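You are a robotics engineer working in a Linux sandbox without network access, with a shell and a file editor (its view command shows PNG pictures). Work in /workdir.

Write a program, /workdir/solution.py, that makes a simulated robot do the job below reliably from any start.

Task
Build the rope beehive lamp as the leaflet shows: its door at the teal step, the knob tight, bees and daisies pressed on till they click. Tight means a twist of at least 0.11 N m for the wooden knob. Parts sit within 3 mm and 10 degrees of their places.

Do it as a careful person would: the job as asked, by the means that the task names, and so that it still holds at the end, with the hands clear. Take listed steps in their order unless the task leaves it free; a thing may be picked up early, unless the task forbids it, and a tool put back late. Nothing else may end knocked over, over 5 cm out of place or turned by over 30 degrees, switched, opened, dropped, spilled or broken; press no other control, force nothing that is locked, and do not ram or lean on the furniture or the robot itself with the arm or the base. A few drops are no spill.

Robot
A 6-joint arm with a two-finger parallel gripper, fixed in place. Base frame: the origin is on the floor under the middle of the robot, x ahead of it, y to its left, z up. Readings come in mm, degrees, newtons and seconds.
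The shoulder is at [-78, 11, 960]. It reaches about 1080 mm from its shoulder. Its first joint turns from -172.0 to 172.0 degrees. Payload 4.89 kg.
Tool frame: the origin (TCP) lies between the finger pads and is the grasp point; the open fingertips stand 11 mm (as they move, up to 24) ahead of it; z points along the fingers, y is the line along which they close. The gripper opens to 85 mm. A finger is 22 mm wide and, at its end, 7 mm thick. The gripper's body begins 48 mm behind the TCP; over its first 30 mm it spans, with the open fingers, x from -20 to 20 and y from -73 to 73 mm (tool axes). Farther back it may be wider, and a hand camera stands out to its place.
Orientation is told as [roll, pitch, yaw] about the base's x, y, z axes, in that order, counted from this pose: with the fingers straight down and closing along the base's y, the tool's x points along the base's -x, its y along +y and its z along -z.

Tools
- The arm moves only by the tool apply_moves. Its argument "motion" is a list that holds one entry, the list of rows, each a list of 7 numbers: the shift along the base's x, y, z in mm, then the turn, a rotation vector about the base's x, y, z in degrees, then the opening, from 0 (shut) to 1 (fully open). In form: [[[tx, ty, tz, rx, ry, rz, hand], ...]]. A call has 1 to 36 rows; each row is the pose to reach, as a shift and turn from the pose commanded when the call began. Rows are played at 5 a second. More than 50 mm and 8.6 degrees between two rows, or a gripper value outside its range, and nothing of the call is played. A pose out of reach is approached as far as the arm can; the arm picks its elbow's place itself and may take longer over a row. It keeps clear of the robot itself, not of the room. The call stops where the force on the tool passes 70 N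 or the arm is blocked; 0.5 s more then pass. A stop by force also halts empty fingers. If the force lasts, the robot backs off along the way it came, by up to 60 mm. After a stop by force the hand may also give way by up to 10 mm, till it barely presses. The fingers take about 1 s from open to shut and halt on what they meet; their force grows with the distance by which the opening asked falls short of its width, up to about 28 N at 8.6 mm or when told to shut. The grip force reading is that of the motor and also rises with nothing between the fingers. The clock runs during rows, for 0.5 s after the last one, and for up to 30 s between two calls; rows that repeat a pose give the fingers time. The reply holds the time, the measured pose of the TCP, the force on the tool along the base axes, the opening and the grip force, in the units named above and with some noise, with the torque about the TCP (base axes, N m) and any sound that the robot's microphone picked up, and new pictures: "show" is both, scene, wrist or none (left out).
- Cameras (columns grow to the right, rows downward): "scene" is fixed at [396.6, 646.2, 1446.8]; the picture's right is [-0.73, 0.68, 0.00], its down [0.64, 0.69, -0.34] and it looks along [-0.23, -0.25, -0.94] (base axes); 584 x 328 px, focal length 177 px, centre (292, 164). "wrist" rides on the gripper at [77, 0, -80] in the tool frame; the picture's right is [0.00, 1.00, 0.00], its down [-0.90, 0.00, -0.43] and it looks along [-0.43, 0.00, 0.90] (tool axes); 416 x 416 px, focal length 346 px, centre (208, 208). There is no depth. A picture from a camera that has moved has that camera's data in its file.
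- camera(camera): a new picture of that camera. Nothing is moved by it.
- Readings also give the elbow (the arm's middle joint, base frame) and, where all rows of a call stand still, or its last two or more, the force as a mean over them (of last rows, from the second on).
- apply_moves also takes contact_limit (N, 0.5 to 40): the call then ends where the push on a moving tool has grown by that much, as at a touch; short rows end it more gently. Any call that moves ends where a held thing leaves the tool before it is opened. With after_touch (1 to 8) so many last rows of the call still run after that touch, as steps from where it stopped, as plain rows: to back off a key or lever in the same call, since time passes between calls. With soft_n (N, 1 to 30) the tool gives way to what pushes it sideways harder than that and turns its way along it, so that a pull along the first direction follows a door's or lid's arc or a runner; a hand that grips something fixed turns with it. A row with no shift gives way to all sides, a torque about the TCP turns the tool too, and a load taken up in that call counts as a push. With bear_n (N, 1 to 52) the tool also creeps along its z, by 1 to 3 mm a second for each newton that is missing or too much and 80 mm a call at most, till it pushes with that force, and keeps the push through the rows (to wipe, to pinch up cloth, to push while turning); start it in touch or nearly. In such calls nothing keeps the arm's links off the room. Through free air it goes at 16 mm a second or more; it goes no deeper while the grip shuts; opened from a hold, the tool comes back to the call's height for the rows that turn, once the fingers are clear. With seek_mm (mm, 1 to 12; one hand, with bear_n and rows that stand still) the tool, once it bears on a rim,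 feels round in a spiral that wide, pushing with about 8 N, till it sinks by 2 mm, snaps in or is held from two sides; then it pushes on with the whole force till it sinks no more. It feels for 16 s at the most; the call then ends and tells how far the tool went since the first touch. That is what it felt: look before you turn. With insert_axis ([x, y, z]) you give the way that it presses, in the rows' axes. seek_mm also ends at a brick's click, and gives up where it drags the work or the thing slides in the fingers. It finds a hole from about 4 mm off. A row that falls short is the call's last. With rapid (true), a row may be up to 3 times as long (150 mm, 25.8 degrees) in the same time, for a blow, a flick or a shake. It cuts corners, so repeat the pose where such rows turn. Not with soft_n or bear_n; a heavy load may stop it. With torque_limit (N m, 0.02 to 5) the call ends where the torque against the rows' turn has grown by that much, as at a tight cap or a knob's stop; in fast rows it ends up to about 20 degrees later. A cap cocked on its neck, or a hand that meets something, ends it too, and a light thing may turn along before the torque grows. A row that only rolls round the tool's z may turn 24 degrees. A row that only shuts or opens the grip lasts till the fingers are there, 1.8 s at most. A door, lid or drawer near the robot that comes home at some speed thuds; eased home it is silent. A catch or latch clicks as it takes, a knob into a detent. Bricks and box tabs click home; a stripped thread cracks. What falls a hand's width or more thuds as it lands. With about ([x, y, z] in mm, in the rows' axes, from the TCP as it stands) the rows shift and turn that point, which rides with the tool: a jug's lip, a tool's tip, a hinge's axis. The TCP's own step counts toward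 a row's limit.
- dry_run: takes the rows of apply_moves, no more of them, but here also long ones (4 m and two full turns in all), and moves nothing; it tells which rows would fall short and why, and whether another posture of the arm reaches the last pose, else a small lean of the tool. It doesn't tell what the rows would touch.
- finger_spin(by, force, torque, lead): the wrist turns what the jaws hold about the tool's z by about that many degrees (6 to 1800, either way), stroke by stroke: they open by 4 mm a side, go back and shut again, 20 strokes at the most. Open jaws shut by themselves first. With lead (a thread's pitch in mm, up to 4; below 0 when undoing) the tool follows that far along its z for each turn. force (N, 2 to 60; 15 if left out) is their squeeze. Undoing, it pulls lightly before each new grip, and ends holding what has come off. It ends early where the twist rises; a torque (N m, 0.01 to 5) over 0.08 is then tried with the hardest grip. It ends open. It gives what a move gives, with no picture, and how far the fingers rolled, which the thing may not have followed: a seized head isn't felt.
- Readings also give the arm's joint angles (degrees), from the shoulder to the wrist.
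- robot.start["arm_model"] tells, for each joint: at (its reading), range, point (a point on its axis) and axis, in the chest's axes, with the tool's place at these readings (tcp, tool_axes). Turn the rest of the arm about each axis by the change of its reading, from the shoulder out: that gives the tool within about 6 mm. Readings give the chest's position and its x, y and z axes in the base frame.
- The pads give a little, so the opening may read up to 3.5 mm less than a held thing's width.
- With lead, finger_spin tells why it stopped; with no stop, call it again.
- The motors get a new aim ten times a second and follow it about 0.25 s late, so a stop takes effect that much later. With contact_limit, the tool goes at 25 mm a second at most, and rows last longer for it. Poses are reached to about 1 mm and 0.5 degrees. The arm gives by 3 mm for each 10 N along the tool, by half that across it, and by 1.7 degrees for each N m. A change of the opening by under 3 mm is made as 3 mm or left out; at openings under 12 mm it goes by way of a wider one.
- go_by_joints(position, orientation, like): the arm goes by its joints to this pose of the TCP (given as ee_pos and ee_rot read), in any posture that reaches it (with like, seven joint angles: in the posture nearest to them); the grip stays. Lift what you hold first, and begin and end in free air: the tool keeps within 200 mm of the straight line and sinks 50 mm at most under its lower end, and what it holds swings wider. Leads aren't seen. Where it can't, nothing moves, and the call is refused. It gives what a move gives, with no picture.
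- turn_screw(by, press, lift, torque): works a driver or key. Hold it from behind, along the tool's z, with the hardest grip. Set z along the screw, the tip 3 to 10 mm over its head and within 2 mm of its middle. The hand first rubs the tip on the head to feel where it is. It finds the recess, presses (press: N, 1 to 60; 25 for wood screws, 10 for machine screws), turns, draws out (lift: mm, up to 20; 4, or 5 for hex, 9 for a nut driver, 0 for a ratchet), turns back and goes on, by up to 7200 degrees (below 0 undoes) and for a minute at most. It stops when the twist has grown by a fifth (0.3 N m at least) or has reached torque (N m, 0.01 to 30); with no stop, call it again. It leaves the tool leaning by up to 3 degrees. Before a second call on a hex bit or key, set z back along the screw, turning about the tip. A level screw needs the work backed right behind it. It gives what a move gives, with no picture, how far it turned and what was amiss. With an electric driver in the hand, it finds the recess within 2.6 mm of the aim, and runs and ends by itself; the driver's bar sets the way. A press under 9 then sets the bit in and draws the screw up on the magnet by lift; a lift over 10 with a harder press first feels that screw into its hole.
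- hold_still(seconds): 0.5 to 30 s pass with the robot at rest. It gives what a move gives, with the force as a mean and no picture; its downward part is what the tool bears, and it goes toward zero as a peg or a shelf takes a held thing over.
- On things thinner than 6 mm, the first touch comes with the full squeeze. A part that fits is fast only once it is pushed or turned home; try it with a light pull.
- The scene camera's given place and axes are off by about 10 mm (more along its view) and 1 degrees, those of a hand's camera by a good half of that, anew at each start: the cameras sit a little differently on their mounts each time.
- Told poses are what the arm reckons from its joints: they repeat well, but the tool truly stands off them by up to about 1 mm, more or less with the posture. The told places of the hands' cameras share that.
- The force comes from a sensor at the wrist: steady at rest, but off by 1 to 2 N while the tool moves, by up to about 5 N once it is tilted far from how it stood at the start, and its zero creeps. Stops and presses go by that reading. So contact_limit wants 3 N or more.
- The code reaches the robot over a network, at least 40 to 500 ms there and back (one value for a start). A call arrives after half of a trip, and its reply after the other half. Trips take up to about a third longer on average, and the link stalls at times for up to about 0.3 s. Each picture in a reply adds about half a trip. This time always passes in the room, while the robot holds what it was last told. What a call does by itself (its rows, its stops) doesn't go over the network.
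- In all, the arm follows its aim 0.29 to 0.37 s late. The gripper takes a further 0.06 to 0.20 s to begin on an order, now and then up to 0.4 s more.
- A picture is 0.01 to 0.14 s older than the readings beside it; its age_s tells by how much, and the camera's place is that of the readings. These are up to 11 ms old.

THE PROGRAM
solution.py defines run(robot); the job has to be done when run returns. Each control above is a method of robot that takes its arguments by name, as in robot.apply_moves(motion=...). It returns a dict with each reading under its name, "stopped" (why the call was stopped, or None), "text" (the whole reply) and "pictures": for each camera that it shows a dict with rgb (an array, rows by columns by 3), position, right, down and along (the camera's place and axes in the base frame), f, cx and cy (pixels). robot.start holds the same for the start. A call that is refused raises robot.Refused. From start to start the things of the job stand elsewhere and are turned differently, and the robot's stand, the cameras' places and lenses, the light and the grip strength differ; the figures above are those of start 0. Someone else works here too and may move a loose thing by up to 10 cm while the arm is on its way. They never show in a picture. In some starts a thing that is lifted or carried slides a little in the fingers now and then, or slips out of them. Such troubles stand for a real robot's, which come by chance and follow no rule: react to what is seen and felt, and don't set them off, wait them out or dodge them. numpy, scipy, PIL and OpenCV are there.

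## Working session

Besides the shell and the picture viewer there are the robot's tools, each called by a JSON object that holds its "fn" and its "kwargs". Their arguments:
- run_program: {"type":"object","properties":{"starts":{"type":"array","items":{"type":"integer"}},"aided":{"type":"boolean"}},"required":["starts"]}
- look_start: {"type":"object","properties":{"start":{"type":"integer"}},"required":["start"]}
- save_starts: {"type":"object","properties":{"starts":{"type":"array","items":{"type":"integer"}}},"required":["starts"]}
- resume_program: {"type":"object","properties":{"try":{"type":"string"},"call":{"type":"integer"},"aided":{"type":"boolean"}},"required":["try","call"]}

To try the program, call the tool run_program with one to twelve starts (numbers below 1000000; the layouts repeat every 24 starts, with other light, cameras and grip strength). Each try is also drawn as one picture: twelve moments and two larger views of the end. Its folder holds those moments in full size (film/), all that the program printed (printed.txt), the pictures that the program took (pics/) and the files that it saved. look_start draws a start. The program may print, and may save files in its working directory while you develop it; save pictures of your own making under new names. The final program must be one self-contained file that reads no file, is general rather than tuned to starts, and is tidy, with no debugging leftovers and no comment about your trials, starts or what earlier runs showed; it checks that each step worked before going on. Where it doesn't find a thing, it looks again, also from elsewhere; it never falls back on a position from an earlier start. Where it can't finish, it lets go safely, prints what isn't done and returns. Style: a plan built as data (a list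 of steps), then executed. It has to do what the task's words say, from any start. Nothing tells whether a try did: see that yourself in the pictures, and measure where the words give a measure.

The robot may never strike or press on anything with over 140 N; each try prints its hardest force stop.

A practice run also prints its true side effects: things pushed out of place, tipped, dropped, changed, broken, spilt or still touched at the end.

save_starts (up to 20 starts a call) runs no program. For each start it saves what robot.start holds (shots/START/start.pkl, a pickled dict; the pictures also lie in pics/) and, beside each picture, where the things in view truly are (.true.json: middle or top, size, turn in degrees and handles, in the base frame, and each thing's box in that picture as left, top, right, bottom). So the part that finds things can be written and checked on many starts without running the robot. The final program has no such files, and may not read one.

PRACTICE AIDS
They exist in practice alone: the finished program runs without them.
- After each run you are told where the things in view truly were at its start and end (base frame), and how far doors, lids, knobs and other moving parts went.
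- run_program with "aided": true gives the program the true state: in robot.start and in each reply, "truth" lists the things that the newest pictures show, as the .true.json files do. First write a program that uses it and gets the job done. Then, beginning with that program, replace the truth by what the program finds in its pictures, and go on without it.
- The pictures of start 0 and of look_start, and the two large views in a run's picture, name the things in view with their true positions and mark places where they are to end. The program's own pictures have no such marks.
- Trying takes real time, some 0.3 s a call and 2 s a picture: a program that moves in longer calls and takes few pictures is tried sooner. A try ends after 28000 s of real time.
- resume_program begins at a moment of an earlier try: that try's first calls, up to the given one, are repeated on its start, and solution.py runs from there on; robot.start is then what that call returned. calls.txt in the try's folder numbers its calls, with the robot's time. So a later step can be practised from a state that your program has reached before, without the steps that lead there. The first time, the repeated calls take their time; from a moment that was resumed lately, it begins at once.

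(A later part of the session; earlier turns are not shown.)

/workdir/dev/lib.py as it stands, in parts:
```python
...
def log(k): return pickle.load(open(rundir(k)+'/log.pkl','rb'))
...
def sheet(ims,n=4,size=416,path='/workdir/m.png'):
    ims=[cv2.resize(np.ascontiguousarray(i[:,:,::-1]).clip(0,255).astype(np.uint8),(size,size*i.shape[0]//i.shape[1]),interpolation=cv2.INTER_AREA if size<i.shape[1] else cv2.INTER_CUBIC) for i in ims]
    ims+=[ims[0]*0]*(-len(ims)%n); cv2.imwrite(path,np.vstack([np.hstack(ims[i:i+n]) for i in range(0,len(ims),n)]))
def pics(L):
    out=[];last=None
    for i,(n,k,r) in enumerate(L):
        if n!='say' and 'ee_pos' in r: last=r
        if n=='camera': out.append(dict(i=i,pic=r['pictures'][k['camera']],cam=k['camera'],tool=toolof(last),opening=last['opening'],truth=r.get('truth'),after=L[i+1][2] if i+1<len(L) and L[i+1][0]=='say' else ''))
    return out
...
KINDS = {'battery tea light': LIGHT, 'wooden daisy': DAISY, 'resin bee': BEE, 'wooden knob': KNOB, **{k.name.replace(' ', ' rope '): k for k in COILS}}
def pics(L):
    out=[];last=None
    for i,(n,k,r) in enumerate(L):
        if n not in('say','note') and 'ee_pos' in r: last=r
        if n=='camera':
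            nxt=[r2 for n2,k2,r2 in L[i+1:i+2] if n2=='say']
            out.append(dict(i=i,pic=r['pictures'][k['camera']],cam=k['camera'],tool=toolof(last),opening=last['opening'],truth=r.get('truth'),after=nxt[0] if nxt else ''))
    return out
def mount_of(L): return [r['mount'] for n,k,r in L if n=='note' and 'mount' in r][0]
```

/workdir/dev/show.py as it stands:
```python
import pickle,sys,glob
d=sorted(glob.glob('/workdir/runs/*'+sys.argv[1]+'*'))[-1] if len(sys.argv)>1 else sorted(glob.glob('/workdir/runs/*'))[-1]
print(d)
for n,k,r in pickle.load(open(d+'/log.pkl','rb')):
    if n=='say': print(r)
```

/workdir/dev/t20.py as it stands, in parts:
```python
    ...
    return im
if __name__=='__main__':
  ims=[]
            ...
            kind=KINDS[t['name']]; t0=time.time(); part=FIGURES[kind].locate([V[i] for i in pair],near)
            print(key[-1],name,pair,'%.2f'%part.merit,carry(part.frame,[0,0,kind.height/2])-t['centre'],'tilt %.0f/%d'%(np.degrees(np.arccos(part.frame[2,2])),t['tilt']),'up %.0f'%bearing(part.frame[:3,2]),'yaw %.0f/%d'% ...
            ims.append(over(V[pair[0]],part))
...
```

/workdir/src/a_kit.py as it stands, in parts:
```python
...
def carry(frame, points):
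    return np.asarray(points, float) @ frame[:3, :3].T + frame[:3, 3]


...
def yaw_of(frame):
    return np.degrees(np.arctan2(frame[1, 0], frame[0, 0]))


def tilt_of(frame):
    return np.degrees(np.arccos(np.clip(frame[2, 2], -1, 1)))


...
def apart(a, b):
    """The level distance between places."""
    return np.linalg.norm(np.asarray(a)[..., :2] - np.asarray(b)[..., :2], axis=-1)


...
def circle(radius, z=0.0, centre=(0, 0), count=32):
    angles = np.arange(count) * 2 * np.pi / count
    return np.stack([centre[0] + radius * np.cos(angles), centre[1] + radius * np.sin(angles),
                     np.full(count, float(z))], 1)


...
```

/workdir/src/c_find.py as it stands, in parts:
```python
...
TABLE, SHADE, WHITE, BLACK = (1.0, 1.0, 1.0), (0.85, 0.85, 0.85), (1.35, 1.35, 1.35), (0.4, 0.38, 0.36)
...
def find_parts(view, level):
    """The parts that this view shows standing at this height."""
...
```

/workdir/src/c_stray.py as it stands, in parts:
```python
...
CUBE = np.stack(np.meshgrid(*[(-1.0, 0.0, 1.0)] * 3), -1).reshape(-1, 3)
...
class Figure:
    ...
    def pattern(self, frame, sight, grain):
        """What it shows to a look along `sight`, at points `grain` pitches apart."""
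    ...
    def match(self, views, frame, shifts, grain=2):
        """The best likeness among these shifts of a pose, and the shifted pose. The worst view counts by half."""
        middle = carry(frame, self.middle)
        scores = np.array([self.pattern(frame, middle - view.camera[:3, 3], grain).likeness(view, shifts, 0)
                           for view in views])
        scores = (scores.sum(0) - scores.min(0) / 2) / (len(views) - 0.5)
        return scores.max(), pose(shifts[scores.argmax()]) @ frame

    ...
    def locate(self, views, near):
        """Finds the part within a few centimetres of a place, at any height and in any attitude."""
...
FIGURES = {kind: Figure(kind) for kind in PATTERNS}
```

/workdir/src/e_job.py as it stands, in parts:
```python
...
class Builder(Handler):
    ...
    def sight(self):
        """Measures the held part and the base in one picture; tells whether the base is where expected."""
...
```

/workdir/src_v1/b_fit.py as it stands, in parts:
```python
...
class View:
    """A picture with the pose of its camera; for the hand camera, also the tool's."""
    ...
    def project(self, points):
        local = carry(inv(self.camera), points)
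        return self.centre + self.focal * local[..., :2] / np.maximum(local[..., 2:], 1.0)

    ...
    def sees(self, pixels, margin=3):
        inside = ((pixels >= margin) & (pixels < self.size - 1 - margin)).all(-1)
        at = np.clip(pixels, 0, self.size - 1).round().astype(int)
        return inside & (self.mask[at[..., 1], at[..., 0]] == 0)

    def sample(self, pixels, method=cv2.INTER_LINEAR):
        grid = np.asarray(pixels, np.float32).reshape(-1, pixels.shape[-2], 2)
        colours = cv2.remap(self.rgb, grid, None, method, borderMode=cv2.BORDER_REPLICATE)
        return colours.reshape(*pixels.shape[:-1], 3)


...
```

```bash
        merits = (np.minimum(beside(spots, pillars).min(1) - self.held.kind.radius, 35)
                  - 0.03 * apart(spots, arm.aim[:3, 3]))
        points = arm.hand_points(self.held.gape)
        choices = []
        for index in peaks(spots, merits, -np.inf, 30, 10):
            for yaw in ANY_WAY:
                tool = flat(spots[index], yaw) @ landing
                cost = self.cost(tool, points, pillars) - 3 * merits[index]
                cost += 0.02 * np.linalg.norm(turn_of(tool @ inv(arm.aim)))
                if lean < -20:
                    # A leaning hand keeps its wrist to one side, away from the lamp, the leaflet and the table.
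                    wrist = arm.wrist(tool)
                    cost += 100 * abs(tool[:3, 2] @ towards(self.outward(wrist))) + 1000 * ~self.on_near_side(wrist)
                    cost += 5 * max(0, 230 - apart(wrist, self.base[:3, 3]))
                choices.append((cost, tool, spots[index]))
        cost, tool, spot = min(choices, key=lambda choice: choice[0])
        _say('put', spot, 'cost %.0f lean %.0f room %.0f' % (cost, lean, beside(spot, pillars).min() - self.held.kind.radius))
        erect = raised(tool, 25) @ pose(turn=(0, lean, 0))
        self.carry_to(raised(erect, 15 * (lean != 0)))
        arm.move(raised(tool, 20))
        arm.feel(raised(tool, -8), 3.5, 2)
        _say('  down', (arm.tool - tool)[:3, 3], arm.force, arm.reply['joint angles'])
        arm.move(raised(arm.aim, 1))
        self.let_go()
        arm.move(arm.aim @ pose((0, 0, -35)), raised(erect, 50))
        return spot

    def relocate(self, part):
        """Takes a part however it lies and sets it on a free spot, upright or nearer to that. Gives the spot."""
        arm, kind = self.arm, part.kind
        self.loose = [other for other in self.loose if other is not part]
        if tilt_of(part.frame) < 40 or kind not in GIRTHS:
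            ways = [(part.frame @ grasp_of(kind, heading, lean), kind.width, kind.gape, abs(lean))
                    for heading in grasp_headings(kind) for lean in (0, 8, -8)]
            ways += [(part.frame @ grasp, 2 * ROPE_RADIUS, 30, 220 - tilt_of(grasp)) for grasp in rope_grasps(kind)]
        else:
            width = GIRTHS[kind][1]
            leans = [(tool, righting_lean(inv(tool) @ part.frame)) for tool in tipped_grasps(part)]
            ways = [(tool, width, width + 12, abs(lean - np.clip(lean, *LEAN_RANGE))) for tool, lean in leans]
        pillars = self.fine_pillars(part.frame[:3, 3])
        costs = [self.cost(tool, arm.hand_points(gape), pillars) + drawback for tool, _, gape, drawback in ways]
        if not ways or min(costs) == np.inf:
            raise Trouble(f"the {kind.name} is out of reach")
        tool, width, gape, _ = ways[np.argmin(costs)]
        _say('relocate', kind.name, 'cost %.0f' % min(costs), width, '%.0f' % _, tool[:3, 3], tool[:3, 2])
        self.travel(tool @ pose((0, 0, -40)))
        arm.set_opening(gape)
        arm.move(tool @ pose((0, 0, -40)))
        self.close_on(tool, kind.name, width, width - (2.5 if kind is LIGHT else 4.5))
        if arm.feel(raised(arm.aim, 6), 6, 2):
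            raise Trouble(f"the {kind.name} is caught")
        self.held = Grip(kind, inv(tool) @ part.frame, gape)
        return self.put_down()

    def retrieve(self, kind, near):
        """Finds a part that went astray near a place, and sees to it that it stands on the table."""
        self.loose = [part for part in self.loose if part.kind is not kind or apart(part.frame[:3, 3], near) > 25]
        for _ in range(5):
            part = self.hunt(kind, np.r_[near[:2], self.table])
            if part is None:
                return
            heights = carry(part.frame, circle(kind.radius))[:, 2] - self.table
            if tilt_of(part.frame) < 20 and heights.mean() < 4 and heights.max() < 8:
                return self.loose.append(Part(kind, flat(np.r_[part.frame[:2, 3], self.table], yaw_of(part.frame))))
            near = self.relocate(part)
        raise Trouble(f"the {kind.name} does not stand up")


# ---------------------------------------------------------------- building the lamp

SEARCH = [(0, 0), (1.3, 0), (-1.3, 0), (0, 1.3), (0, -1.3), (2.6, 0), (-2.6, 0), (4, 0), (-4, 0)]     # tool x, y
CRAMPED = 90.0              # the cost of a grasp beyond which the part is first moved to a free spot
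ATTEMPTS = 6


def entry_of(step):
    """How far over its seat a part first meets the socket, pin or post."""
    if step.seat[:2] == (0, 0):
        return STUD_HEIGHT - step.seat[2]
    return SOCKET_DEPTH if step.kind is LIGHT else PIN_HEIGHT


def slide_of(step):
    """How far over its seat a coil must be let go, because the post would meet the gripper's palm."""
    if step.kind.family != "coil":
        return 0.0
    return max(0.0, STUD_HEIGHT + 3 - PALM_DEPTH - grasp_of(step.kind, 0, 0)[2, 3] - step.seat[2])


def ways_to_fit(step):
    """The ways to hold a step's part: (lean, heading in its frame, headings allowed in the base's frame)."""
    kind = step.kind
    if kind is LIGHT:
        inward = bearing(-np.array(step.seat))
        return [(10, heading, inward + np.arange(-30, 31, 10)) for heading in ANY_WAY]
    if kind is KNOB:
        return [(0, heading, ANY_WAY) for heading in ANY_WAY]
    return [(lean, heading, heading + np.arange(kind.symmetry) * 360 / kind.symmetry)
            for heading in grasp_headings(kind) for lean in (0, 8, -8)]


class Builder(Handler):
    """Carries out the plan's steps."""

    def choose_grasp(self, step, part):
        """The cheapest way to grip a part and fit it: (its cost, cost of the grip alone, grasp, heading)."""
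        kind = step.kind
        round_table, round_lamp = self.pillars(part), self.pillars(post=step.seat[:2] != (0, 0))
        open_hand, shut_hand = self.arm.hand_points(kind.gape), self.arm.hand_points(kind.width + 8)
        seat = raised(self.seat(step), slide_of(step))
        best, fitting = (np.inf, np.inf, None, None), {}
        for lean, heading, choices in ways_to_fit(step):
            grasp = grasp_of(kind, heading, lean)
            taking = self.cost(part.frame @ grasp, open_hand, round_table) + abs(lean)
            for choice in choices if taking < best[0] else ():
                key = (lean, round(choice) % 360)
                if key not in fitting:
                    outward = bearing(step.seat) - choice if any(step.seat[:2]) else 180
                    fitting[key] = (self.cost(seat @ grasp_of(kind, choice, lean), shut_hand, round_lamp)
                                    + 0.1 * abs(wrap(outward - 180)))
                if taking + fitting[key] < best[0]:
                    best = (taking + fitting[key], taking, grasp, choice)
        return best

    def spot(self, step):
        """Goes over the handiest loose part for this step and finds it afresh."""
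        for _ in range(5):
            if all(part.kind is not step.kind for part in self.loose):
                self.survey([step.kind])
            parts = [part for part in self.loose if part.kind is step.kind]
            if not parts:
                break
            part = min(parts, key=lambda part: self.choose_grasp(step, part)[0]
                       + 0.02 * gap(part.frame, self.seat(step)))
            self.travel(hand(part.frame[:3, 3], self.outward(part.frame[:3, 3])) @ pose((30, 0, 0)))
            seen = [other for other in self.scan() if other.kind is step.kind]
            if seen:
                return min(seen, key=lambda other: gap(other.frame, part.frame))
            self.loose = [other for other in self.loose if other is not part]
        raise Trouble(f"no {step.kind.name} is to be seen")

    def take(self, step):
        """Finds a part for this step and grips it."""
        kind, arm = step.kind, self.arm
        part = self.spot(step)
        _, cost, grasp, heading = self.choose_grasp(step, part)
        if cost > CRAMPED:
            self.retrieve(kind, self.relocate(part))
            part = self.spot(step)
            _, cost, grasp, heading = self.choose_grasp(step, part)
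        if grasp is None:
            raise Trouble(f"the {kind.name} is out of reach")
        _say('take', step.name, part.frame[:3, 3], '%.0f' % yaw_of(part.frame), 'cost %.1f' % cost, 'lean %.0f' % (180 - tilt_of(grasp)), heading)
        self.travel(part.frame @ grasp)
        arm.set_opening(kind.gape)
        arm.move(raised(part.frame @ grasp, kind.height + 10))
        frame, share = fit(arm.look(), OUTLINES[kind.family], part.frame)
        _say('  refit', (inv(part.frame) @ frame)[:3, 3], '%.2f' % yaw_of(inv(part.frame) @ frame), '%.2f' % share)
        if share < 0.55:
            raise Trouble(f"the {kind.name} is not where it was")
        part.frame = flat(frame[:3, 3], yaw_of(frame if kind.symmetry else part.frame))
        self.close_on(part.frame @ grasp, kind.name, kind.width, kind.squeeze)
        view = arm.look()
        centred = pose(-arm.tool[:3, 1] * (inv(arm.tool) @ part.frame)[1, 3]) @ part.frame
        frame, share = fit(view, close_outlines(kind), centred, (1, 0.5, 0.01, 0.01, 0.01, 10), (5, 3, 2))
        _say('  gripped', (inv(arm.tool) @ part.frame)[:3, 3], (inv(arm.tool) @ frame)[:3, 3], '%.2f' % yaw_of(inv(part.frame) @ frame), '%.2f' % share)
        if share < 0.3:
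            raise Trouble(f"the fingers missed the {kind.name}")
        self.loose.remove(part)
        frame = flat(frame[:3, 3], yaw_of(frame if kind.symmetry else part.frame))
        spare = heading - yaw_of(grasp @ inv(hand((0, 0, 0), 0)))
        self.held = Grip(kind, inv(arm.tool) @ frame @ flat((0, 0, 0), -spare), kind.gape)
        self.held.seen = self.in_hand(view)[0]

    def over_seat(self, step, height, offset=(0, 0)):
        """The tool pose that puts the held part this high over its seat."""
        return pose((*offset, height)) @ self.seat(step) @ inv(self.held.frame)

    def height_over_seat(self, step):
        return (inv(self.seat(step)) @ self.arm.tool @ self.held.frame)[2, 3]

    def in_hand(self, view):
        """The held part's pose in the tool's frame by this picture, and the share that confirms it."""
        held = self.held
        before = held.frame if held.seen is None else held.seen
        slack = (5, 5, 5, 5, 5, 8 if held.kind.symmetry else 0.01)
        frame, share = fit(view, close_outlines(held.kind), view.tool @ before, slack, (12, 8, 5, 3, 2, 2))
        return inv(view.tool) @ frame, share

    def sight(self):
        """Measures the held part and the base in one picture; tells whether the base is where expected."""
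        held, kind, view = self.held, self.held.kind, self.arm.look()
        seen, share = self.in_hand(view)
        slide = seen @ inv(held.seen)
        _say('  held', (seen - held.seen)[:3, 3], turn_of(slide), '%.2f' % share, self.arm.opening)
        _note(held=held.frame, seen=held.seen, kind=kind.name)
        if share < 0.45:
            raise Trouble(f"the {kind.name} has shifted in the fingers")
        now, before = (view.project(carry(view.tool @ frame, (0, 0, kind.height / 2))) for frame in (seen, held.seen))
        _say('    shift %.1f px' % apart(now, before))
        if apart(now, before) > 2.5 or np.linalg.norm(turn_of(slide)) > 5:
            held.frame, held.seen = slide @ held.frame, seen
        frame = view.tool @ held.frame
        if kind.family == "coil":
            rope = turned([(ROPE_RADIUS + 2, 2), (ROPE_RADIUS + 2, 14)], (kind.radius - ROPE_RADIUS, 0))
            for angle in ANY_WAY:
                view.hide(carry(frame @ flat((0, 0, 0), angle), rope))
            for half in ((kind.radius, 6), (12, 12)):
                view.hide(carry(frame, np.vstack([oblong(*half, z) for z in (0, COIL_HEIGHT)])))
        else:
            view.hide(carry(frame, body_of(kind)))
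        return self.track_base(view)

    def line_up(self, step):
        """Brings the held part over its seat, following the base if that has been moved."""
        for _ in range(3):
            self.carry_to(self.over_seat(step, entry_of(step) + 12))
            if self.sight():
                return
            self.refind_base()
        raise Trouble("the base is not where it was")

    def touch_down(self, step, offset=(0, 0)):
        """Lowers the held part till it bears on something; gives its height over the seat."""
        arm, entry, floor = self.arm, entry_of(step), slide_of(step)
        offset = arm.aim[:2, :2] @ offset
        if self.height_over_seat(step) < entry + 2:
            arm.move(raised(arm.aim, entry + 3 - self.height_over_seat(step)), pace=10)
        arm.move(self.over_seat(step, entry + 3, offset))
        if entry - floor < 25 or not arm.feel(self.over_seat(step, floor + 5, offset), 5, 3):
            arm.feel(self.over_seat(step, floor or -2.5, offset), 4, 1)
        _say('  lower', offset, (inv(self.seat(step)) @ arm.tool @ self.held.frame)[:3, 3], arm.force)
        return self.height_over_seat(step)

    def set_in(self, step):
        """Lowers a part into its socket or down the post, feeling for the way in."""
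        for offset in SEARCH:
            if self.touch_down(step, offset) < slide_of(step) + 2.8:
                return self.let_go()
        raise Trouble(f"the {step.kind.name} does not go onto its seat")

    def press_on(self, step):
        """Finds the pin with the part's hole and presses till it clicks."""
        arm = self.arm
        arm.set_opening(0)
        arm.sounds = ""
        for _ in range(3):
            if self.touch_down(step) > 2.5:
                arm.play([arm.aim] * 5, bear_n=14, seek_mm=3.5)
                _say('  seek', (inv(self.seat(step)) @ arm.tool @ self.held.frame)[:3, 3], arm.force, arm.sounds)
            for _ in range(8):
                if "snap" in arm.sounds or not -3 < self.height_over_seat(step) < 4.5:
                    break
                arm.play([raised(arm.aim, -1.5)] * 3)
                _say('  press', '%.2f' % self.height_over_seat(step), arm.force, arm.sounds)
            if "snap" in arm.sounds:
                return self.let_go()
            arm.move(raised(arm.aim, entry_of(step) + 12 - self.height_over_seat(step)), pace=5)
            self.line_up(step)
        raise Trouble(f"the {step.kind.name} does not click")

    def screw_on(self, step):
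        """Starts the knob on its thread, runs it down and tightens it."""
        arm = self.arm
        arm.set_opening(0)
        for offset in SEARCH:
            if self.touch_down(step, offset) < entry_of(step) + 1.5:
                arm.play([arm.aim @ pose(turn=(0, 0, angle)) for angle in (0, 0, 5, 10, 15, 20)], bear_n=5)
                self.held.frame = self.held.frame @ flat((0, 0, 0), 20)
                if arm.feel(raised(arm.aim, 5), 3.5, 1):
                    break
        else:
            raise Trouble("the knob does not catch on its thread")
        _knob = self.held.frame
        self.held = None
        for _ in range(8):
            stopped = arm.spin(by=900, lead=THREAD_PITCH, torque=0.05, force=20)["stopped"]
            _say('  spin', (inv(self.base) @ arm.tool @ _knob)[:3, 3], stopped)
            if stopped and self.tighten():
                return
        raise Trouble("the knob does not come tight")

    def tighten(self):
        """Turns the knob on in small steps; tells whether the twist rose well past the one called for."""
        arm = self.arm
        arm.move(arm.aim @ pose(turn=(0, 0, -40)))
        zero = arm.twist()
        arm.set_opening(0)
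        tight = False
        for stroke in range(24):
            arm.play([raised(arm.aim, -2.5 if stroke == 12 else 0) @ pose(turn=(0, 0, 3))] * 3)
            _say('  twist', arm.reply['wrist_torque'][2], zero, arm.force)
            tight = arm.reply["wrist_torque"][2] - zero > 1.5 * KNOB_TORQUE and arm.twist() - zero > 1.4 * KNOB_TORQUE
            if tight:
                break
        arm.set_opening(KNOB.gape)
        return tight

    def sits(self, step, frame):
        """Whether a part with this pose is in the step's seat."""
        miss = inv(self.seat(step)) @ frame
        turn = wrap(yaw_of(miss), 360 / step.kind.symmetry) if step.kind.symmetry else 0
        return np.linalg.norm(miss[:3, 3]) < 3.5 and max(tilt_of(miss), abs(turn)) < 10

    def is_seated(self, step):
        """Whether three pictures from above show the step's part in its seat."""
        part = self.examine(step.kind, self.seat(step)[:3, 3])
        return part is not None and self.sits(step, part.frame)

    def inspect(self, step):
        """Draws the hand away and checks in a picture that the part sits in its place."""
        arm, kind = self.arm, step.kind
        arm.move(arm.within_reach(raised(arm.aim, max(kind.height, entry_of(step) - slide_of(step)) + 12)))
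        view = arm.look()
        frame, share = fit(view, OUTLINES[kind.family], self.seat(step), (0.5, 0.5, 10, 1, 1, 10))
        _say('  inspect', (inv(self.seat(step)) @ frame)[:3, 3], turn_of(inv(self.seat(step)) @ frame), '%.2f' % share)
        if share < 0.5 or not self.sits(step, frame):
            self.refind_base()
            if not self.is_seated(step):
                raise Trouble(f"the {kind.name} is not in its seat")

    def withdraw(self):
        """Sets down what the fingers still hold and raises the hand; gives the place that it left."""
        arm = self.arm
        place = arm.tool[:3, 3]
        try:
            if self.held is not None and not arm.dropped:
                place = self.put_down()
        finally:
            self.held = None
            arm.set_opening(max(arm.opening + 9, 26))
            arm.move(arm.aim @ pose((0, 0, -25)), self.overhead(arm.aim))
        return place

    def complete(self, step):
        """Performs a step; after trouble it retrieves the part and begins anew."""
        for attempt in range(ATTEMPTS):
            try:
                if attempt:
                    place = self.withdraw()
                    self.refind_base()
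                    if step.action == "set_in" and apart(place, self.seat(step)[:3, 3]) < 25 and self.is_seated(step):
                        break
                    self.retrieve(step.kind, place)
                self.take(step)
                self.line_up(step)
                getattr(self, step.action)(step)
                self.inspect(step)
                break
            except Trouble as trouble:
                _say('TROUBLE', step.name, trouble)
                print(f"{step.name}: {trouble}")
        else:
            raise Trouble(f"the {step.name} could not be fitted")
        self.done.append(step)


def run(robot):
    builder = Builder(robot)
    try:
        builder.take_stock([step.kind for step in PLAN])
        for step in PLAN:
            builder.complete(step)
        builder.travel(next(builder.survey_poses()), SURVEY_HEIGHT)
        print("The lamp is built.")
    except Trouble as trouble:
        print(f"Stopped: {trouble}. Not done:", ", ".join(step.name for step in PLAN if step not in builder.done))
        if builder.table is not None:
            with suppress(Trouble):
                builder.withdraw()
E
sed -i 's/^from dataclasses import dataclass/from contextlib import suppress\nfrom dataclasses import dataclass/' src/a_kit.py
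cat > dev/x4.py <<'E'
# practice of the recovery: the hand itself tips or lets fall a part, then the normal recovery has to deal with it
_PLANS = {0: {"rear tea light": ("tip",), "left daisy": ("flip",), "door coil (layer 1)": ("onto",), "knob": ("tip",), "bee on the short stem": ("tip",), "bee on the middle stem": ("base",)}}
_line_up = Builder.line_up
_todo = dict(_PLANS[0])
def _spoil(self, step):
    how = _todo.pop(step.name, None)
    if how is None:
        return _line_up(self, step)
    arm = self.arm; how = how[0]
    _say('SPOIL', step.name, how)
    if how in ("tip", "flip"):
        # tell the hand that the part is tipped, so that 'righting' it turns it over
        true = self.held.frame
        if step.kind is BEE:
            self.put_down(); part = self.spot(step)
            g = min((part.frame @ hand((0, 0, 8), h, 15) @ pose((0, 0, 3.5 - tip_reach(32))) for h in (90, 270)), key=lambda g: self.cost(g, arm.hand_points(44), self.pillars(part)))
            self.travel(g); arm.set_opening(44); arm.move(g @ pose((0, 0, -35))); self.close_on(g, 'bee', 32, 28)
            self.loose.remove(part); true = inv(g) @ part.frame; self.held = Grip(BEE, true, 44)
        mid = carry(true, FIGURES[step.kind].middle)
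        self.held.frame = pose(mid, (0, -110, 0)) @ pose(-mid) @ true
        if righting_lean(self.held.frame) > 0: self.held.frame = pose(mid, (0, 110, 0)) @ pose(-mid) @ true
        self.put_down()
    else:
        if how == "onto":
            other = min((p for p in self.loose if p.kind in (KNOB, BEE)), key=lambda p: gap(p.frame, arm.tool))
            to = other.frame[:3, 3] + (step.kind.radius - 8) * towards(bearing((arm.tool - other.frame)[:3, 3])) + (0, 0, other.kind.height + 12)
        if how == "base":
            to = carry(self.base, (0, 85, 14)) if apart(carry(self.base, (0, 85, 0)), arm.shoulder) < apart(self.base[:3, 3], arm.shoulder) else carry(self.base, (-20, -92, 16))
        self.carry_to(pose(to - (arm.aim @ self.held.frame)[:3, 3]) @ arm.aim)
        self.let_go()
    arm.dropped = True
    raise Trouble("spoiled on purpose")
Builder.line_up = _spoil
E
./build.sh dev/x4.py && python3 -m pyflakes solution.py 2>&1 | head
```

```text
python3.13: No module named pyflakes
```

{"fn": "run_program", "kwargs": {"starts": [2], "aided": true}}

```text
start 2: the program ran to its end; ended at 1746 s after 472 calls; force stops 0; side effects: none; picture: runs/016_start2/film.png
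truly, at the start (base frame, mm): wood slice base middle [663.0, 250.0, 815.0], turned -90.0 degrees; battery tea light middle [511.0, 252.0, 756.0], turned -9.0 degrees; battery tea light middle [454.0, 89.0, 756.0], turned 155.0 degrees; door rope coil middle [500.0, 573.0, 748.0], turned -91.0 degrees; door rope coil middle [517.0, -40.0, 748.0], turned -140.0 degrees; wide rope coil middle [683.0, 575.0, 748.0], turned -70.0 degrees; broad rope coil middle [776.0, -95.0, 748.0], turned -32.0 degrees; middle rope coil middle [687.0, 435.0, 748.0], turned -65.0 degrees; narrow rope coil middle [718.0, 60.0, 748.0], turned -74.0 degrees; top rope coil middle [510.0, 428.0, 748.0], turned 178.0 degrees; wooden knob middle [620.0, 82.0, 753.0], turned -75.0 degrees; resin bee middle [457.0, 331.0, 747.0], turned 0.0 degrees; resin bee middle [521.0, 98.0, 747.0], turned -32.0 degrees; wooden daisy middle [434.0, 440.0, 747.0], turned -49.0 degrees; wooden daisy middle [492.0, 161.0, 747.0], turned -122.0 degrees
truly, at the end (base frame, mm): wood slice base middle [663.0, 250.0, 815.0], turned -90.0 degrees; battery tea light middle [694.0, 250.0, 783.0], turned -143.0 degrees; battery tea light middle [633.0, 250.0, 783.0], turned 155.0 degrees; door rope coil middle [665.0, 250.0, 780.0], turned -91.0 degrees; door rope coil middle [519.0, 45.0, 755.0], turned -141.0 degrees; wide rope coil middle [683.0, 575.0, 748.0], turned -70.0 degrees; broad rope coil middle [776.0, -95.0, 748.0], turned -32.0 degrees; middle rope coil middle [687.0, 435.0, 748.0], turned -65.0 degrees; narrow rope coil middle [718.0, 60.0, 748.0], turned -74.0 degrees; wooden knob middle [620.0, 82.0, 753.0], turned -75.0 degrees; resin bee middle [420.0, 164.0, 747.0], turned 62.0 degrees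; resin bee middle [521.0, 99.0, 747.0], turned -32.0 degrees; wooden daisy middle [594.0, 197.0, 780.0], turned 17.0 degrees; wooden daisy middle [594.0, 304.0, 780.0], turned 90.0 degrees; leaflet middle [887.0, 250.0, 873.0], turned -90.0 degrees
rear tea light: spoiled on purpose
left daisy: spoiled on purpose
door coil (layer 1): spoiled on purpose
door coil (layer 2): the door coil is not where it was
door coil (layer 2): the door coil is not where it was
door coil (layer 2): the door coil is not where it was
door coil (layer 2): the door coil is not where it was
door coil (layer 2): the door coil is not where it was
door coil (layer 2): the door coil is not where it was
Stopped: the door coil (layer 2) could not be fitted. Not done: door coil (layer 2), wide coil (layer 3), broad coil (layer 4), middle coil (layer 5), narrow coil (layer 6), top coil (layer 7), knob, bee on the short stem, bee on the middle stem, bee on the tall stem
```

```bash
cd /workdir && python3 dev/show.py 016 | grep -vE "scan|held|shift|lower|press|  base|gripped" | cut -c1-230 | head -110
```

```text
/workdir/runs/016_start2
calib [ 0.77  3.92 17.15] [-0.46 -0.13 -0.16] [663.06 250.17 770.5 ] -90.04881572982015 0.2207226981900017
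calib [ 0.96  4.11 17.05] [-0.43 -0.16 -0.18] [663.   250.13 770.58] -90.06577860342412 0.22903058299807116
take rear tea light [511.15 252.3  738.58] 0 cost 11.1 lean 10 -110.0
  refit [ 0.61 -0.21  0.  ] 2.44 0.95
  grip 27.6 7.5
SPOIL rear tea light tip
put [498.   250.13 738.58] cost -94 lean -58 room 43
  carry [508.66 251.26 771.28] [503.37 240.69 788.97] [498.08 230.12 806.67] [63, 63, 63, 63, 63, 63, 62, 62, 62, 62, 62, 61, 61, 61, 68, 68]
  down [ 0.02  0.48 -0.07] [-2.3  2.4  1.7] [-14.4, 33.7, 0.0, 133.0, 144.6, 34.9, 63.8]
TROUBLE rear tea light spoiled on purpose
  refind [ 0.3  -0.13 -0.  ] 0.00
  hunt [([496.0, 243.0, 739.0], 0.79), ([784.0, 375.0, 739.0], 0.61), ([490.0, 177.0, 739.0], 0.58), ([709.0, 477.0, 739.0], 0.58)]
examine tea light [495.55 242.88 738.58] -> [497.67 253.35 754.65] tilt 96 yaw -1 sunk 0.0 merit 0.80
relocate tea light cost 25 28 23 [495.94 239.48 768.55] [ 0.07  0.25 -0.96]
  grip 27.2 5.4
put [497.88 234.89 738.58] cost -95 lean -58 room 41
  carry [495.94 239.48 774.55] [496.91 230.47 787.71] [497.88 221.47 800.87] [51, 51, 51, 51, 51, 50, 50, 50, 50, 50, 49, 50, 50, 50, 50, 50, 50, 50, 50, 50, 51, 51, 51, 51, 62, 62]
  down [0.12 0.33 1.13] [-1.   2.8  2.9] [-15.7, 34.1, 0.0, 133.0, 143.6, 35.2, 62.0]
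  hunt [([498.0, 235.0, 739.0], 0.74), ([789.0, 388.0, 739.0], 0.62), ([429.0, 148.0, 739.0], 0.58), ([723.0, 463.0, 739.0], 0.58)]
examine tea light [498.   235.21 738.58] -> [501.83 237.02 741.57] tilt 13 yaw 10 sunk 1.9 merit 0.83
take rear tea light [497.96 234.33 738.58] 0 cost 10.8 lean 10 -110.0
  refit [-0.07 -0.27 -0.  ] 4.83 0.96
  grip 27.6 7.0
  carry [494.79 233.23 771.28] [575.64 140.86 793.44] [696.49 248.49 815.6 ] [53, 53, 53, 53, 65, 65, 77, 77, 77, 77, 82, 102, 122, 142, 162, 182, 194, 194, 194, 194, 194]
  inspect [-0.18  0.35 -0.32] [-0.87  0.23  0.63] 0.94
take front tea light [454.43  89.34 738.58] 0 cost 10.1 lean 10 90.0
  refit [ 0.41 -0.08  0.  ] -9.91 0.95
  grip 27.6 8.0
  carry [451.64  89.26 771.28] [560.55 209.84 793.09] [629.47 250.41 814.9 ] [52, 52, 59, 59, 59, 59, 59, 76, 93, 113, 133, 153, 173, 193, 193]
  inspect [ 0.1  -0.02  0.24] [ 0.41  0.12 -2.09] 0.95
take left daisy [492.22 160.8  738.58] 22 cost 0.5 lean 0 417.0
  refit [ 0.41 -0.01  0.  ] -0.08 0.81
  grip 14.8 16.4
SPOIL left daisy flip
put [498.31 204.8  738.58] cost -92 lean -58 room 44
  carry [492.6  160.94 767.68] [495.47 172.98 787.93] [498.33 185.02 808.17] [66, 66, 66, 66, 66, 66, 66, 66, 66, 66, 66, 66, 70, 70]
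  down [ 0.27 -0.12  1.63] [-2.   2.7  1.9] [-20.4, 31.3, 0.0, 132.4, 134.6, 37.3, 55.1]
TROUBLE left daisy spoiled on purpose
  refind [-0.22 -0.24  0.  ] 0.12
  hunt [([496.0, 215.0, 739.0], 0.85), ([781.0, 353.0, 739.0], 0.66), ([775.0, 266.0, 739.0], 0.62), ([760.0, 317.0, 739.0], 0.6)]
examine daisy [495.76 215.19 738.58] -> [497.16 214.8  739.92] tilt 4 yaw 148 sunk 0.1 merit 0.91
take left daisy [497.5  214.31 738.58] 39 cost 1.1 lean 0 417.0
  refit [0.1  0.01 0.  ] -0.23 0.82
  grip 14.8 20.9
  carry [497.57 214.38 767.68] [546.31 338.87 793.14] [595.05 303.37 818.6 ] [50, 50, 50, 50, 50, 50, 54, 74, 74, 74, 80, 80]
  inspect [-0.3  -0.07  0.64] [0.05 0.11 0.03] 0.87
take right daisy [434.08 439.74 738.58] -13 cost 0.6 lean 0 489.0
  refit [-0.08  0.39  0.  ] -0.32 0.84
  grip 14.8 16.0
  carry [434.09 440.13 767.68] [534.05 198.2  792.94] [594.02 196.27 818.2 ] [49, 49, 49, 56, 56, 56, 56, 56, 56, 56, 49, 49, 53, 73, 73, 73, 73, 80, 80]
  inspect [0.5  0.05 0.38] [ 0.03 -0.2  -1.09] 0.87
take door coil (layer 1) [515.86 -39.24 738.58] -140 cost 0.6 lean 0 180.0
  refit [-0.17 -0.05 -0.  ] -0.02 0.88
  grip 22.0 42.6
SPOIL door coil (layer 1) onto
  carry [515.96 -39.09 769.43] [517.51   2.71 782.92] [519.06  44.52 796.4 ] [51, 51, 51, 58, 58, 58, 58]
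TROUBLE door coil (layer 1) spoiled on purpose
  refind [-0.3  -0.51 -0.  ] 0.26
  hunt [([519.0, 48.0, 739.0], 0.61)]
examine door coil [518.63  48.25 738.58] -> [517.37  47.14 745.89] tilt 8 yaw -142 sunk -0.1 merit 0.65
  hunt []
  hunt [([670.0, 566.0, 739.0], 0.35)]
  hunt []
  hunt []
  hunt []
  hunt []
  hunt [([512.0, 34.0, 739.0], 0.3)]
  hunt []
  hunt []
  hunt []
  hunt []
  hunt []
take door coil (layer 1) [497.67 573.68 738.58] -91 cost 2.3 lean 0 180.0
  refit [0.44 0.39 0.  ] 0.25 0.84
  grip 22.0 43.0
  carry [498.05 573.23 769.43] [540.33 431.92 850.12] [662.61 250.62 930.8 ] [51, 51, 59, 59, 59, 59, 59, 59, 59, 59, 72, 92, 112, 132, 152, 172, 192, 192, 192, 192, 192, 192]
  inspect [ 0.16 -0.05 -0.52] [ 0.02  0.07 -0.4 ] 0.72
take door coil (layer 2) [521.2   45.95 738.58] -142 cost 0.5 lean 0 180.0
  refit [-1.18 -1.95  0.  ] -0.95 0.43
TROUBLE door coil (layer 2) the door coil is not where it was
  refind [ 0.21  0.17 -0.  ] -0.19
  hunt [([518.0, 46.0, 739.0], 0.6)]
examine door coil [517.98  45.8  738.58] -> [517.89  47.5  745.37] tilt 7 yaw -142 sunk 0.7 merit 0.64
  hunt []
  hunt [([670.0, 566.0, 739.0], 0.34)]
  hunt []
  hunt []
  hunt []
  hunt []
  hunt []
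  hunt []
  hunt []
  hunt []
  hunt []
  hunt [([671.0, 258.0, 739.0], 0.31)]
take door coil (layer 2) [521.06  46.05 738.58] -142 cost 0.5 lean 0 180.0
  refit [-1.26 -1.83  0.  ] -0.16 0.43
TROUBLE door coil (layer 2) the door coil is not where it was
  refind [-0.5  -0.39 -0.  ] -0.03
  hunt [([520.0, 49.0, 739.0], 0.6)]
examine door coil [519.79  48.56 738.58] -> [516.75  47.98 745.63] tilt 7 yaw -142 sunk -1.4 merit 0.64
  hunt []
  hunt [([676.0, 560.0, 739.0], 0.33)]
  hunt []
  hunt []
  hunt []
  hunt []
  hunt []
  hunt []
```

```bash
cd /workdir && cat > dev/t21.py <<'E'
import sys,time; sys.path.insert(0,'/workdir/dev')
from lib import *
from collections import defaultdict
D=defaultdict(list); ims=[]
for key in ['014_start%d'%s for s in range(1,7)]:
    L=log(key); M=mount_of(L); table=[r['table'] for n,k,r in L if n=='note' and 'table' in r][0]
    P=[p for p in pics(L) if p['after'].startswith('  scan')][4:18:2]
    for p in P:
        v=View(p['pic'],p['tool'],M,p['opening'])
        for part in find_parts(v,table):
            F=FIGURES[part.kind]; mid=carry(part.frame,F.middle); sight=mid-v.camera[:3,3]; sight/=np.linalg.norm(sight)
            if sight[2]>-0.8: continue
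            far=v.sample(v.project(circle(part.kind.radius+16,table,mid[:2]))[None])[0]; grey=np.percentile(far,60,axis=0)
            axes=Rotation.align_vectors([sight],[(0,0,-1)])[0].as_matrix(); pts=carry(part.frame,F.points); loc=pts@axes; size=2*F.pitch
            c=((loc[:,:2]-loc[:,:2].min(0))//size).astype(int)+4; near=np.full(c.max(0)+5,-1); o=np.argsort(loc[:,2]); near[tuple(c[o].T)]=o
            inner=ndimage.binary_erosion(near>=0)|(F.pitch==2); sh=near[(near>=0)&inner]
            px=v.project(pts[sh]); ok=v.sees(px)
            col=v.sample(px[None])[0]/grey
            for cc,nz,z,cl in zip(F.colours[sh][ok],F.normals[sh][ok,2],F.points[sh][ok,2],col[ok]): D[(part.kind.family,tuple(cc),int(np.clip(round(nz*2.5),0,2)))].append(cl)
            pat=F.pattern(part.frame,sight,2); ar=pat.points[(pat.colours==np.float32(SHADE)).all(1)]
            D[(part.kind.family,'around',0)]+=list(v.sample(v.project(ar)[None])[0]/grey)
            D[(part.kind.name,'score',0)].append([F.match([v],part.frame,CUBE)[0]]*3)
for k in sorted(D,key=str): print(k[0],k[1] if isinstance(k[1],str) else np.array(k[1]),k[2],len(D[k]),np.median(D[k],0),np.std(D[k],0))
E
python3 dev/t21.py
```

```text
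bee around 0 3933 [0.84 0.84 0.84] [0.11 0.12 0.12]
bee score 0 36 [0.86 0.86 0.86] [0.02 0.02 0.02]
bee [0.4  0.38 0.36] 0 120 [0.25 0.22 0.18] [0.16 0.13 0.11]
bee [0.4  0.38 0.36] 1 167 [0.26 0.22 0.2 ] [0.22 0.17 0.11]
bee [0.4  0.38 0.36] 2 582 [0.62 0.53 0.34] [0.35 0.31 0.21]
bee [1.35 1.1  0.5 ] 0 136 [0.63 0.48 0.24] [0.2  0.18 0.17]
bee [1.35 1.1  0.5 ] 1 165 [0.79 0.64 0.28] [0.26 0.22 0.17]
bee [1.35 1.1  0.5 ] 2 757 [1.2  0.98 0.44] [0.3  0.25 0.16]
bee [1.35 1.35 1.35] 0 33 [0.89 0.81 0.72] [0.17 0.16 0.16]
bee [1.35 1.35 1.35] 1 181 [1.14 1.1  1.01] [0.14 0.14 0.15]
bee [1.35 1.35 1.35] 2 1416 [1.38 1.41 1.35] [0.15 0.16 0.17]
broad coil score 0 3 [0.83 0.83 0.83] [0.01 0.01 0.01]
coil around 0 12662 [0.84 0.84 0.83] [0.16 0.17 0.18]
coil [0.4  0.38 0.36] 2 425 [0.36 0.31 0.26] [0.17 0.15 0.13]
coil [1.   0.85 0.58] 0 1146 [0.72 0.61 0.44] [0.2  0.17 0.14]
coil [1.   0.85 0.58] 1 1608 [0.86 0.71 0.48] [0.15 0.14 0.14]
coil [1.   0.85 0.58] 2 9235 [1.09 0.92 0.59] [0.11 0.1  0.08]
coil [1.08 0.98 0.8 ] 0 548 [0.59 0.51 0.41] [0.29 0.27 0.24]
coil [1.08 0.98 0.8 ] 1 202 [1.21 1.08 0.9 ] [0.12 0.12 0.11]
coil [1.08 0.98 0.8 ] 2 2147 [1.2  1.07 0.88] [0.12 0.11 0.11]
daisy around 0 2667 [0.93 0.93 0.94] [0.07 0.07 0.07]
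daisy score 0 17 [0.92 0.92 0.92] [0.01 0.01 0.01]
daisy [1.35 1.1  0.5 ] 0 142 [0.85 0.65 0.27] [0.1  0.11 0.16]
daisy [1.35 1.1  0.5 ] 1 275 [0.96 0.77 0.45] [0.13 0.15 0.21]
daisy [1.35 1.1  0.5 ] 2 599 [1.28 1.06 0.42] [0.13 0.13 0.1 ]
daisy [1.35 1.35 1.35] 0 1 [1.09 1.11 1.12] [0. 0. 0.]
daisy [1.35 1.35 1.35] 1 26 [0.95 0.96 0.96] [0.08 0.08 0.08]
daisy [1.35 1.35 1.35] 2 2067 [1.23 1.24 1.26] [0.09 0.1  0.12]
door coil score 0 15 [0.77 0.77 0.77] [0.05 0.05 0.05]
knob around 0 1429 [0.84 0.83 0.84] [0.12 0.12 0.12]
knob score 0 12 [0.9 0.9 0.9] [0.01 0.01 0.01]
knob [0.56 0.42 0.32] 0 217 [0.35 0.26 0.19] [0.05 0.03 0.03]
knob [0.56 0.42 0.32] 1 642 [0.48 0.35 0.27] [0.08 0.06 0.05]
knob [0.56 0.42 0.32] 2 908 [0.66 0.51 0.41] [0.08 0.07 0.07]
light around 0 1474 [0.85 0.86 0.87] [0.12 0.13 0.13]
light [1.35 1.1  0.5 ] 0 54 [1.03 0.95 0.83] [0.15 0.17 0.19]
light [1.35 1.1  0.5 ] 1 111 [0.98 0.84 0.59] [0.16 0.19 0.23]
light [1.35 1.1  0.5 ] 2 32 [1.23 1.12 0.88] [0.12 0.14 0.17]
light [1.35 1.35 1.35] 0 242 [0.72 0.69 0.65] [0.13 0.14 0.14]
light [1.35 1.35 1.35] 1 27 [1.06 1.05 1.03] [0.1  0.11 0.11]
light [1.35 1.35 1.35] 2 1448 [1.37 1.4  1.38] [0.1  0.11 0.11]
middle coil score 0 4 [0.8 0.8 0.8] [0.02 0.02 0.02]
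narrow coil score 0 8 [0.78 0.78 0.78] [0.02 0.02 0.02]
tea light score 0 12 [0.82 0.82 0.82] [0.02 0.02 0.02]
top coil score 0 8 [0.87 0.87 0.87] [0.29 0.29 0.29]
wide coil score 0 5 [0.82 0.82 0.82] [0.01 0.01 0.01]
```

```bash
cd /workdir && cat > dev/t22.py <<'E'
import sys,time; sys.path.insert(0,'/workdir/dev')
from lib import *
from t20 import over
def examined(key):
    L=log(key); M=mount_of(L); P=pics(L); out=[]
    for j,p in enumerate(P):
        if p['after'].startswith('examine'):
            w=p['after']; name=w[8:w.index('[')].strip(); place=np.array([float(x) for x in w[w.index('[')+1:w.index(']')].split()])
            kind=[k for k in FIGURES if k.name==name][0]
            V=[View(q['pic'],q['tool'],M,q['opening']) for q in P[j-2:j+1]]
            ts=[t for t in p['truth'] if KINDS.get(t['name']) is kind]
            out.append((kind,place,V,min(ts,key=lambda t:apart(t['centre'],place)) if ts else None,w))
    return out
def show(v,part):
    F=FIGURES[part.kind]; mid=carry(part.frame,F.middle); c=v.project(mid).round().astype(int); w=int(max(60,part.kind.radius*2.8)); S_=300/w
    x,y=np.clip(c-w//2,0,416-w); crop=v.rgb[y:y+w,x:x+w]; im=cv2.resize((crop*min(2,235/np.percentile(crop,99.5))).clip(0,255).astype(np.uint8),(300,300),interpolation=cv2.INTER_CUBIC)
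    pat=F.pattern(part.frame,mid-v.camera[:3,3],1.5); im2=im.copy()
    for q,cl in zip(((v.project(pat.points)-[x,y]+.5)*S_-.5).round().astype(int),pat.colours): cv2.circle(im2,tuple(q),3,tuple(float(a) for a in np.clip(cl*170,0,255)),-1)
    return [im,im2]
if __name__=='__main__':
    ims=[]
    for kind,place,V,t,w in examined(sys.argv[1])[slice(*map(int,sys.argv[2:4]))]:
        part=FIGURES[kind].locate(V,place)
        print(kind.name,'%.2f'%part.merit,carry(part.frame,[0,0,kind.height/2])-t['centre'] if t else None,'tilt %.0f/%d'%(tilt_of(part.frame),t['tilt'] if t else -1),'yaw %.0f/%d'%(yaw_of(part.frame),t['yaw'] if t else -1))
        for v in V[:2]: ims+=show(v,part)
    sheet(ims,4,300)
E
python3 dev/t22.py 016 0 4
```

```text
tea light 0.80 [ 0.82  1.26 -1.2 ] tilt 96/90 yaw -0/178
tea light 0.83 [ 1.    0.99 -1.25] tilt 13/0 yaw 10/72
daisy 0.91 [-0.67  0.28 -0.23] tilt 4/0 yaw 148/147
door coil 0.65 [-1.67  1.05 -1.62] tilt 8/8 yaw -142/-141
```

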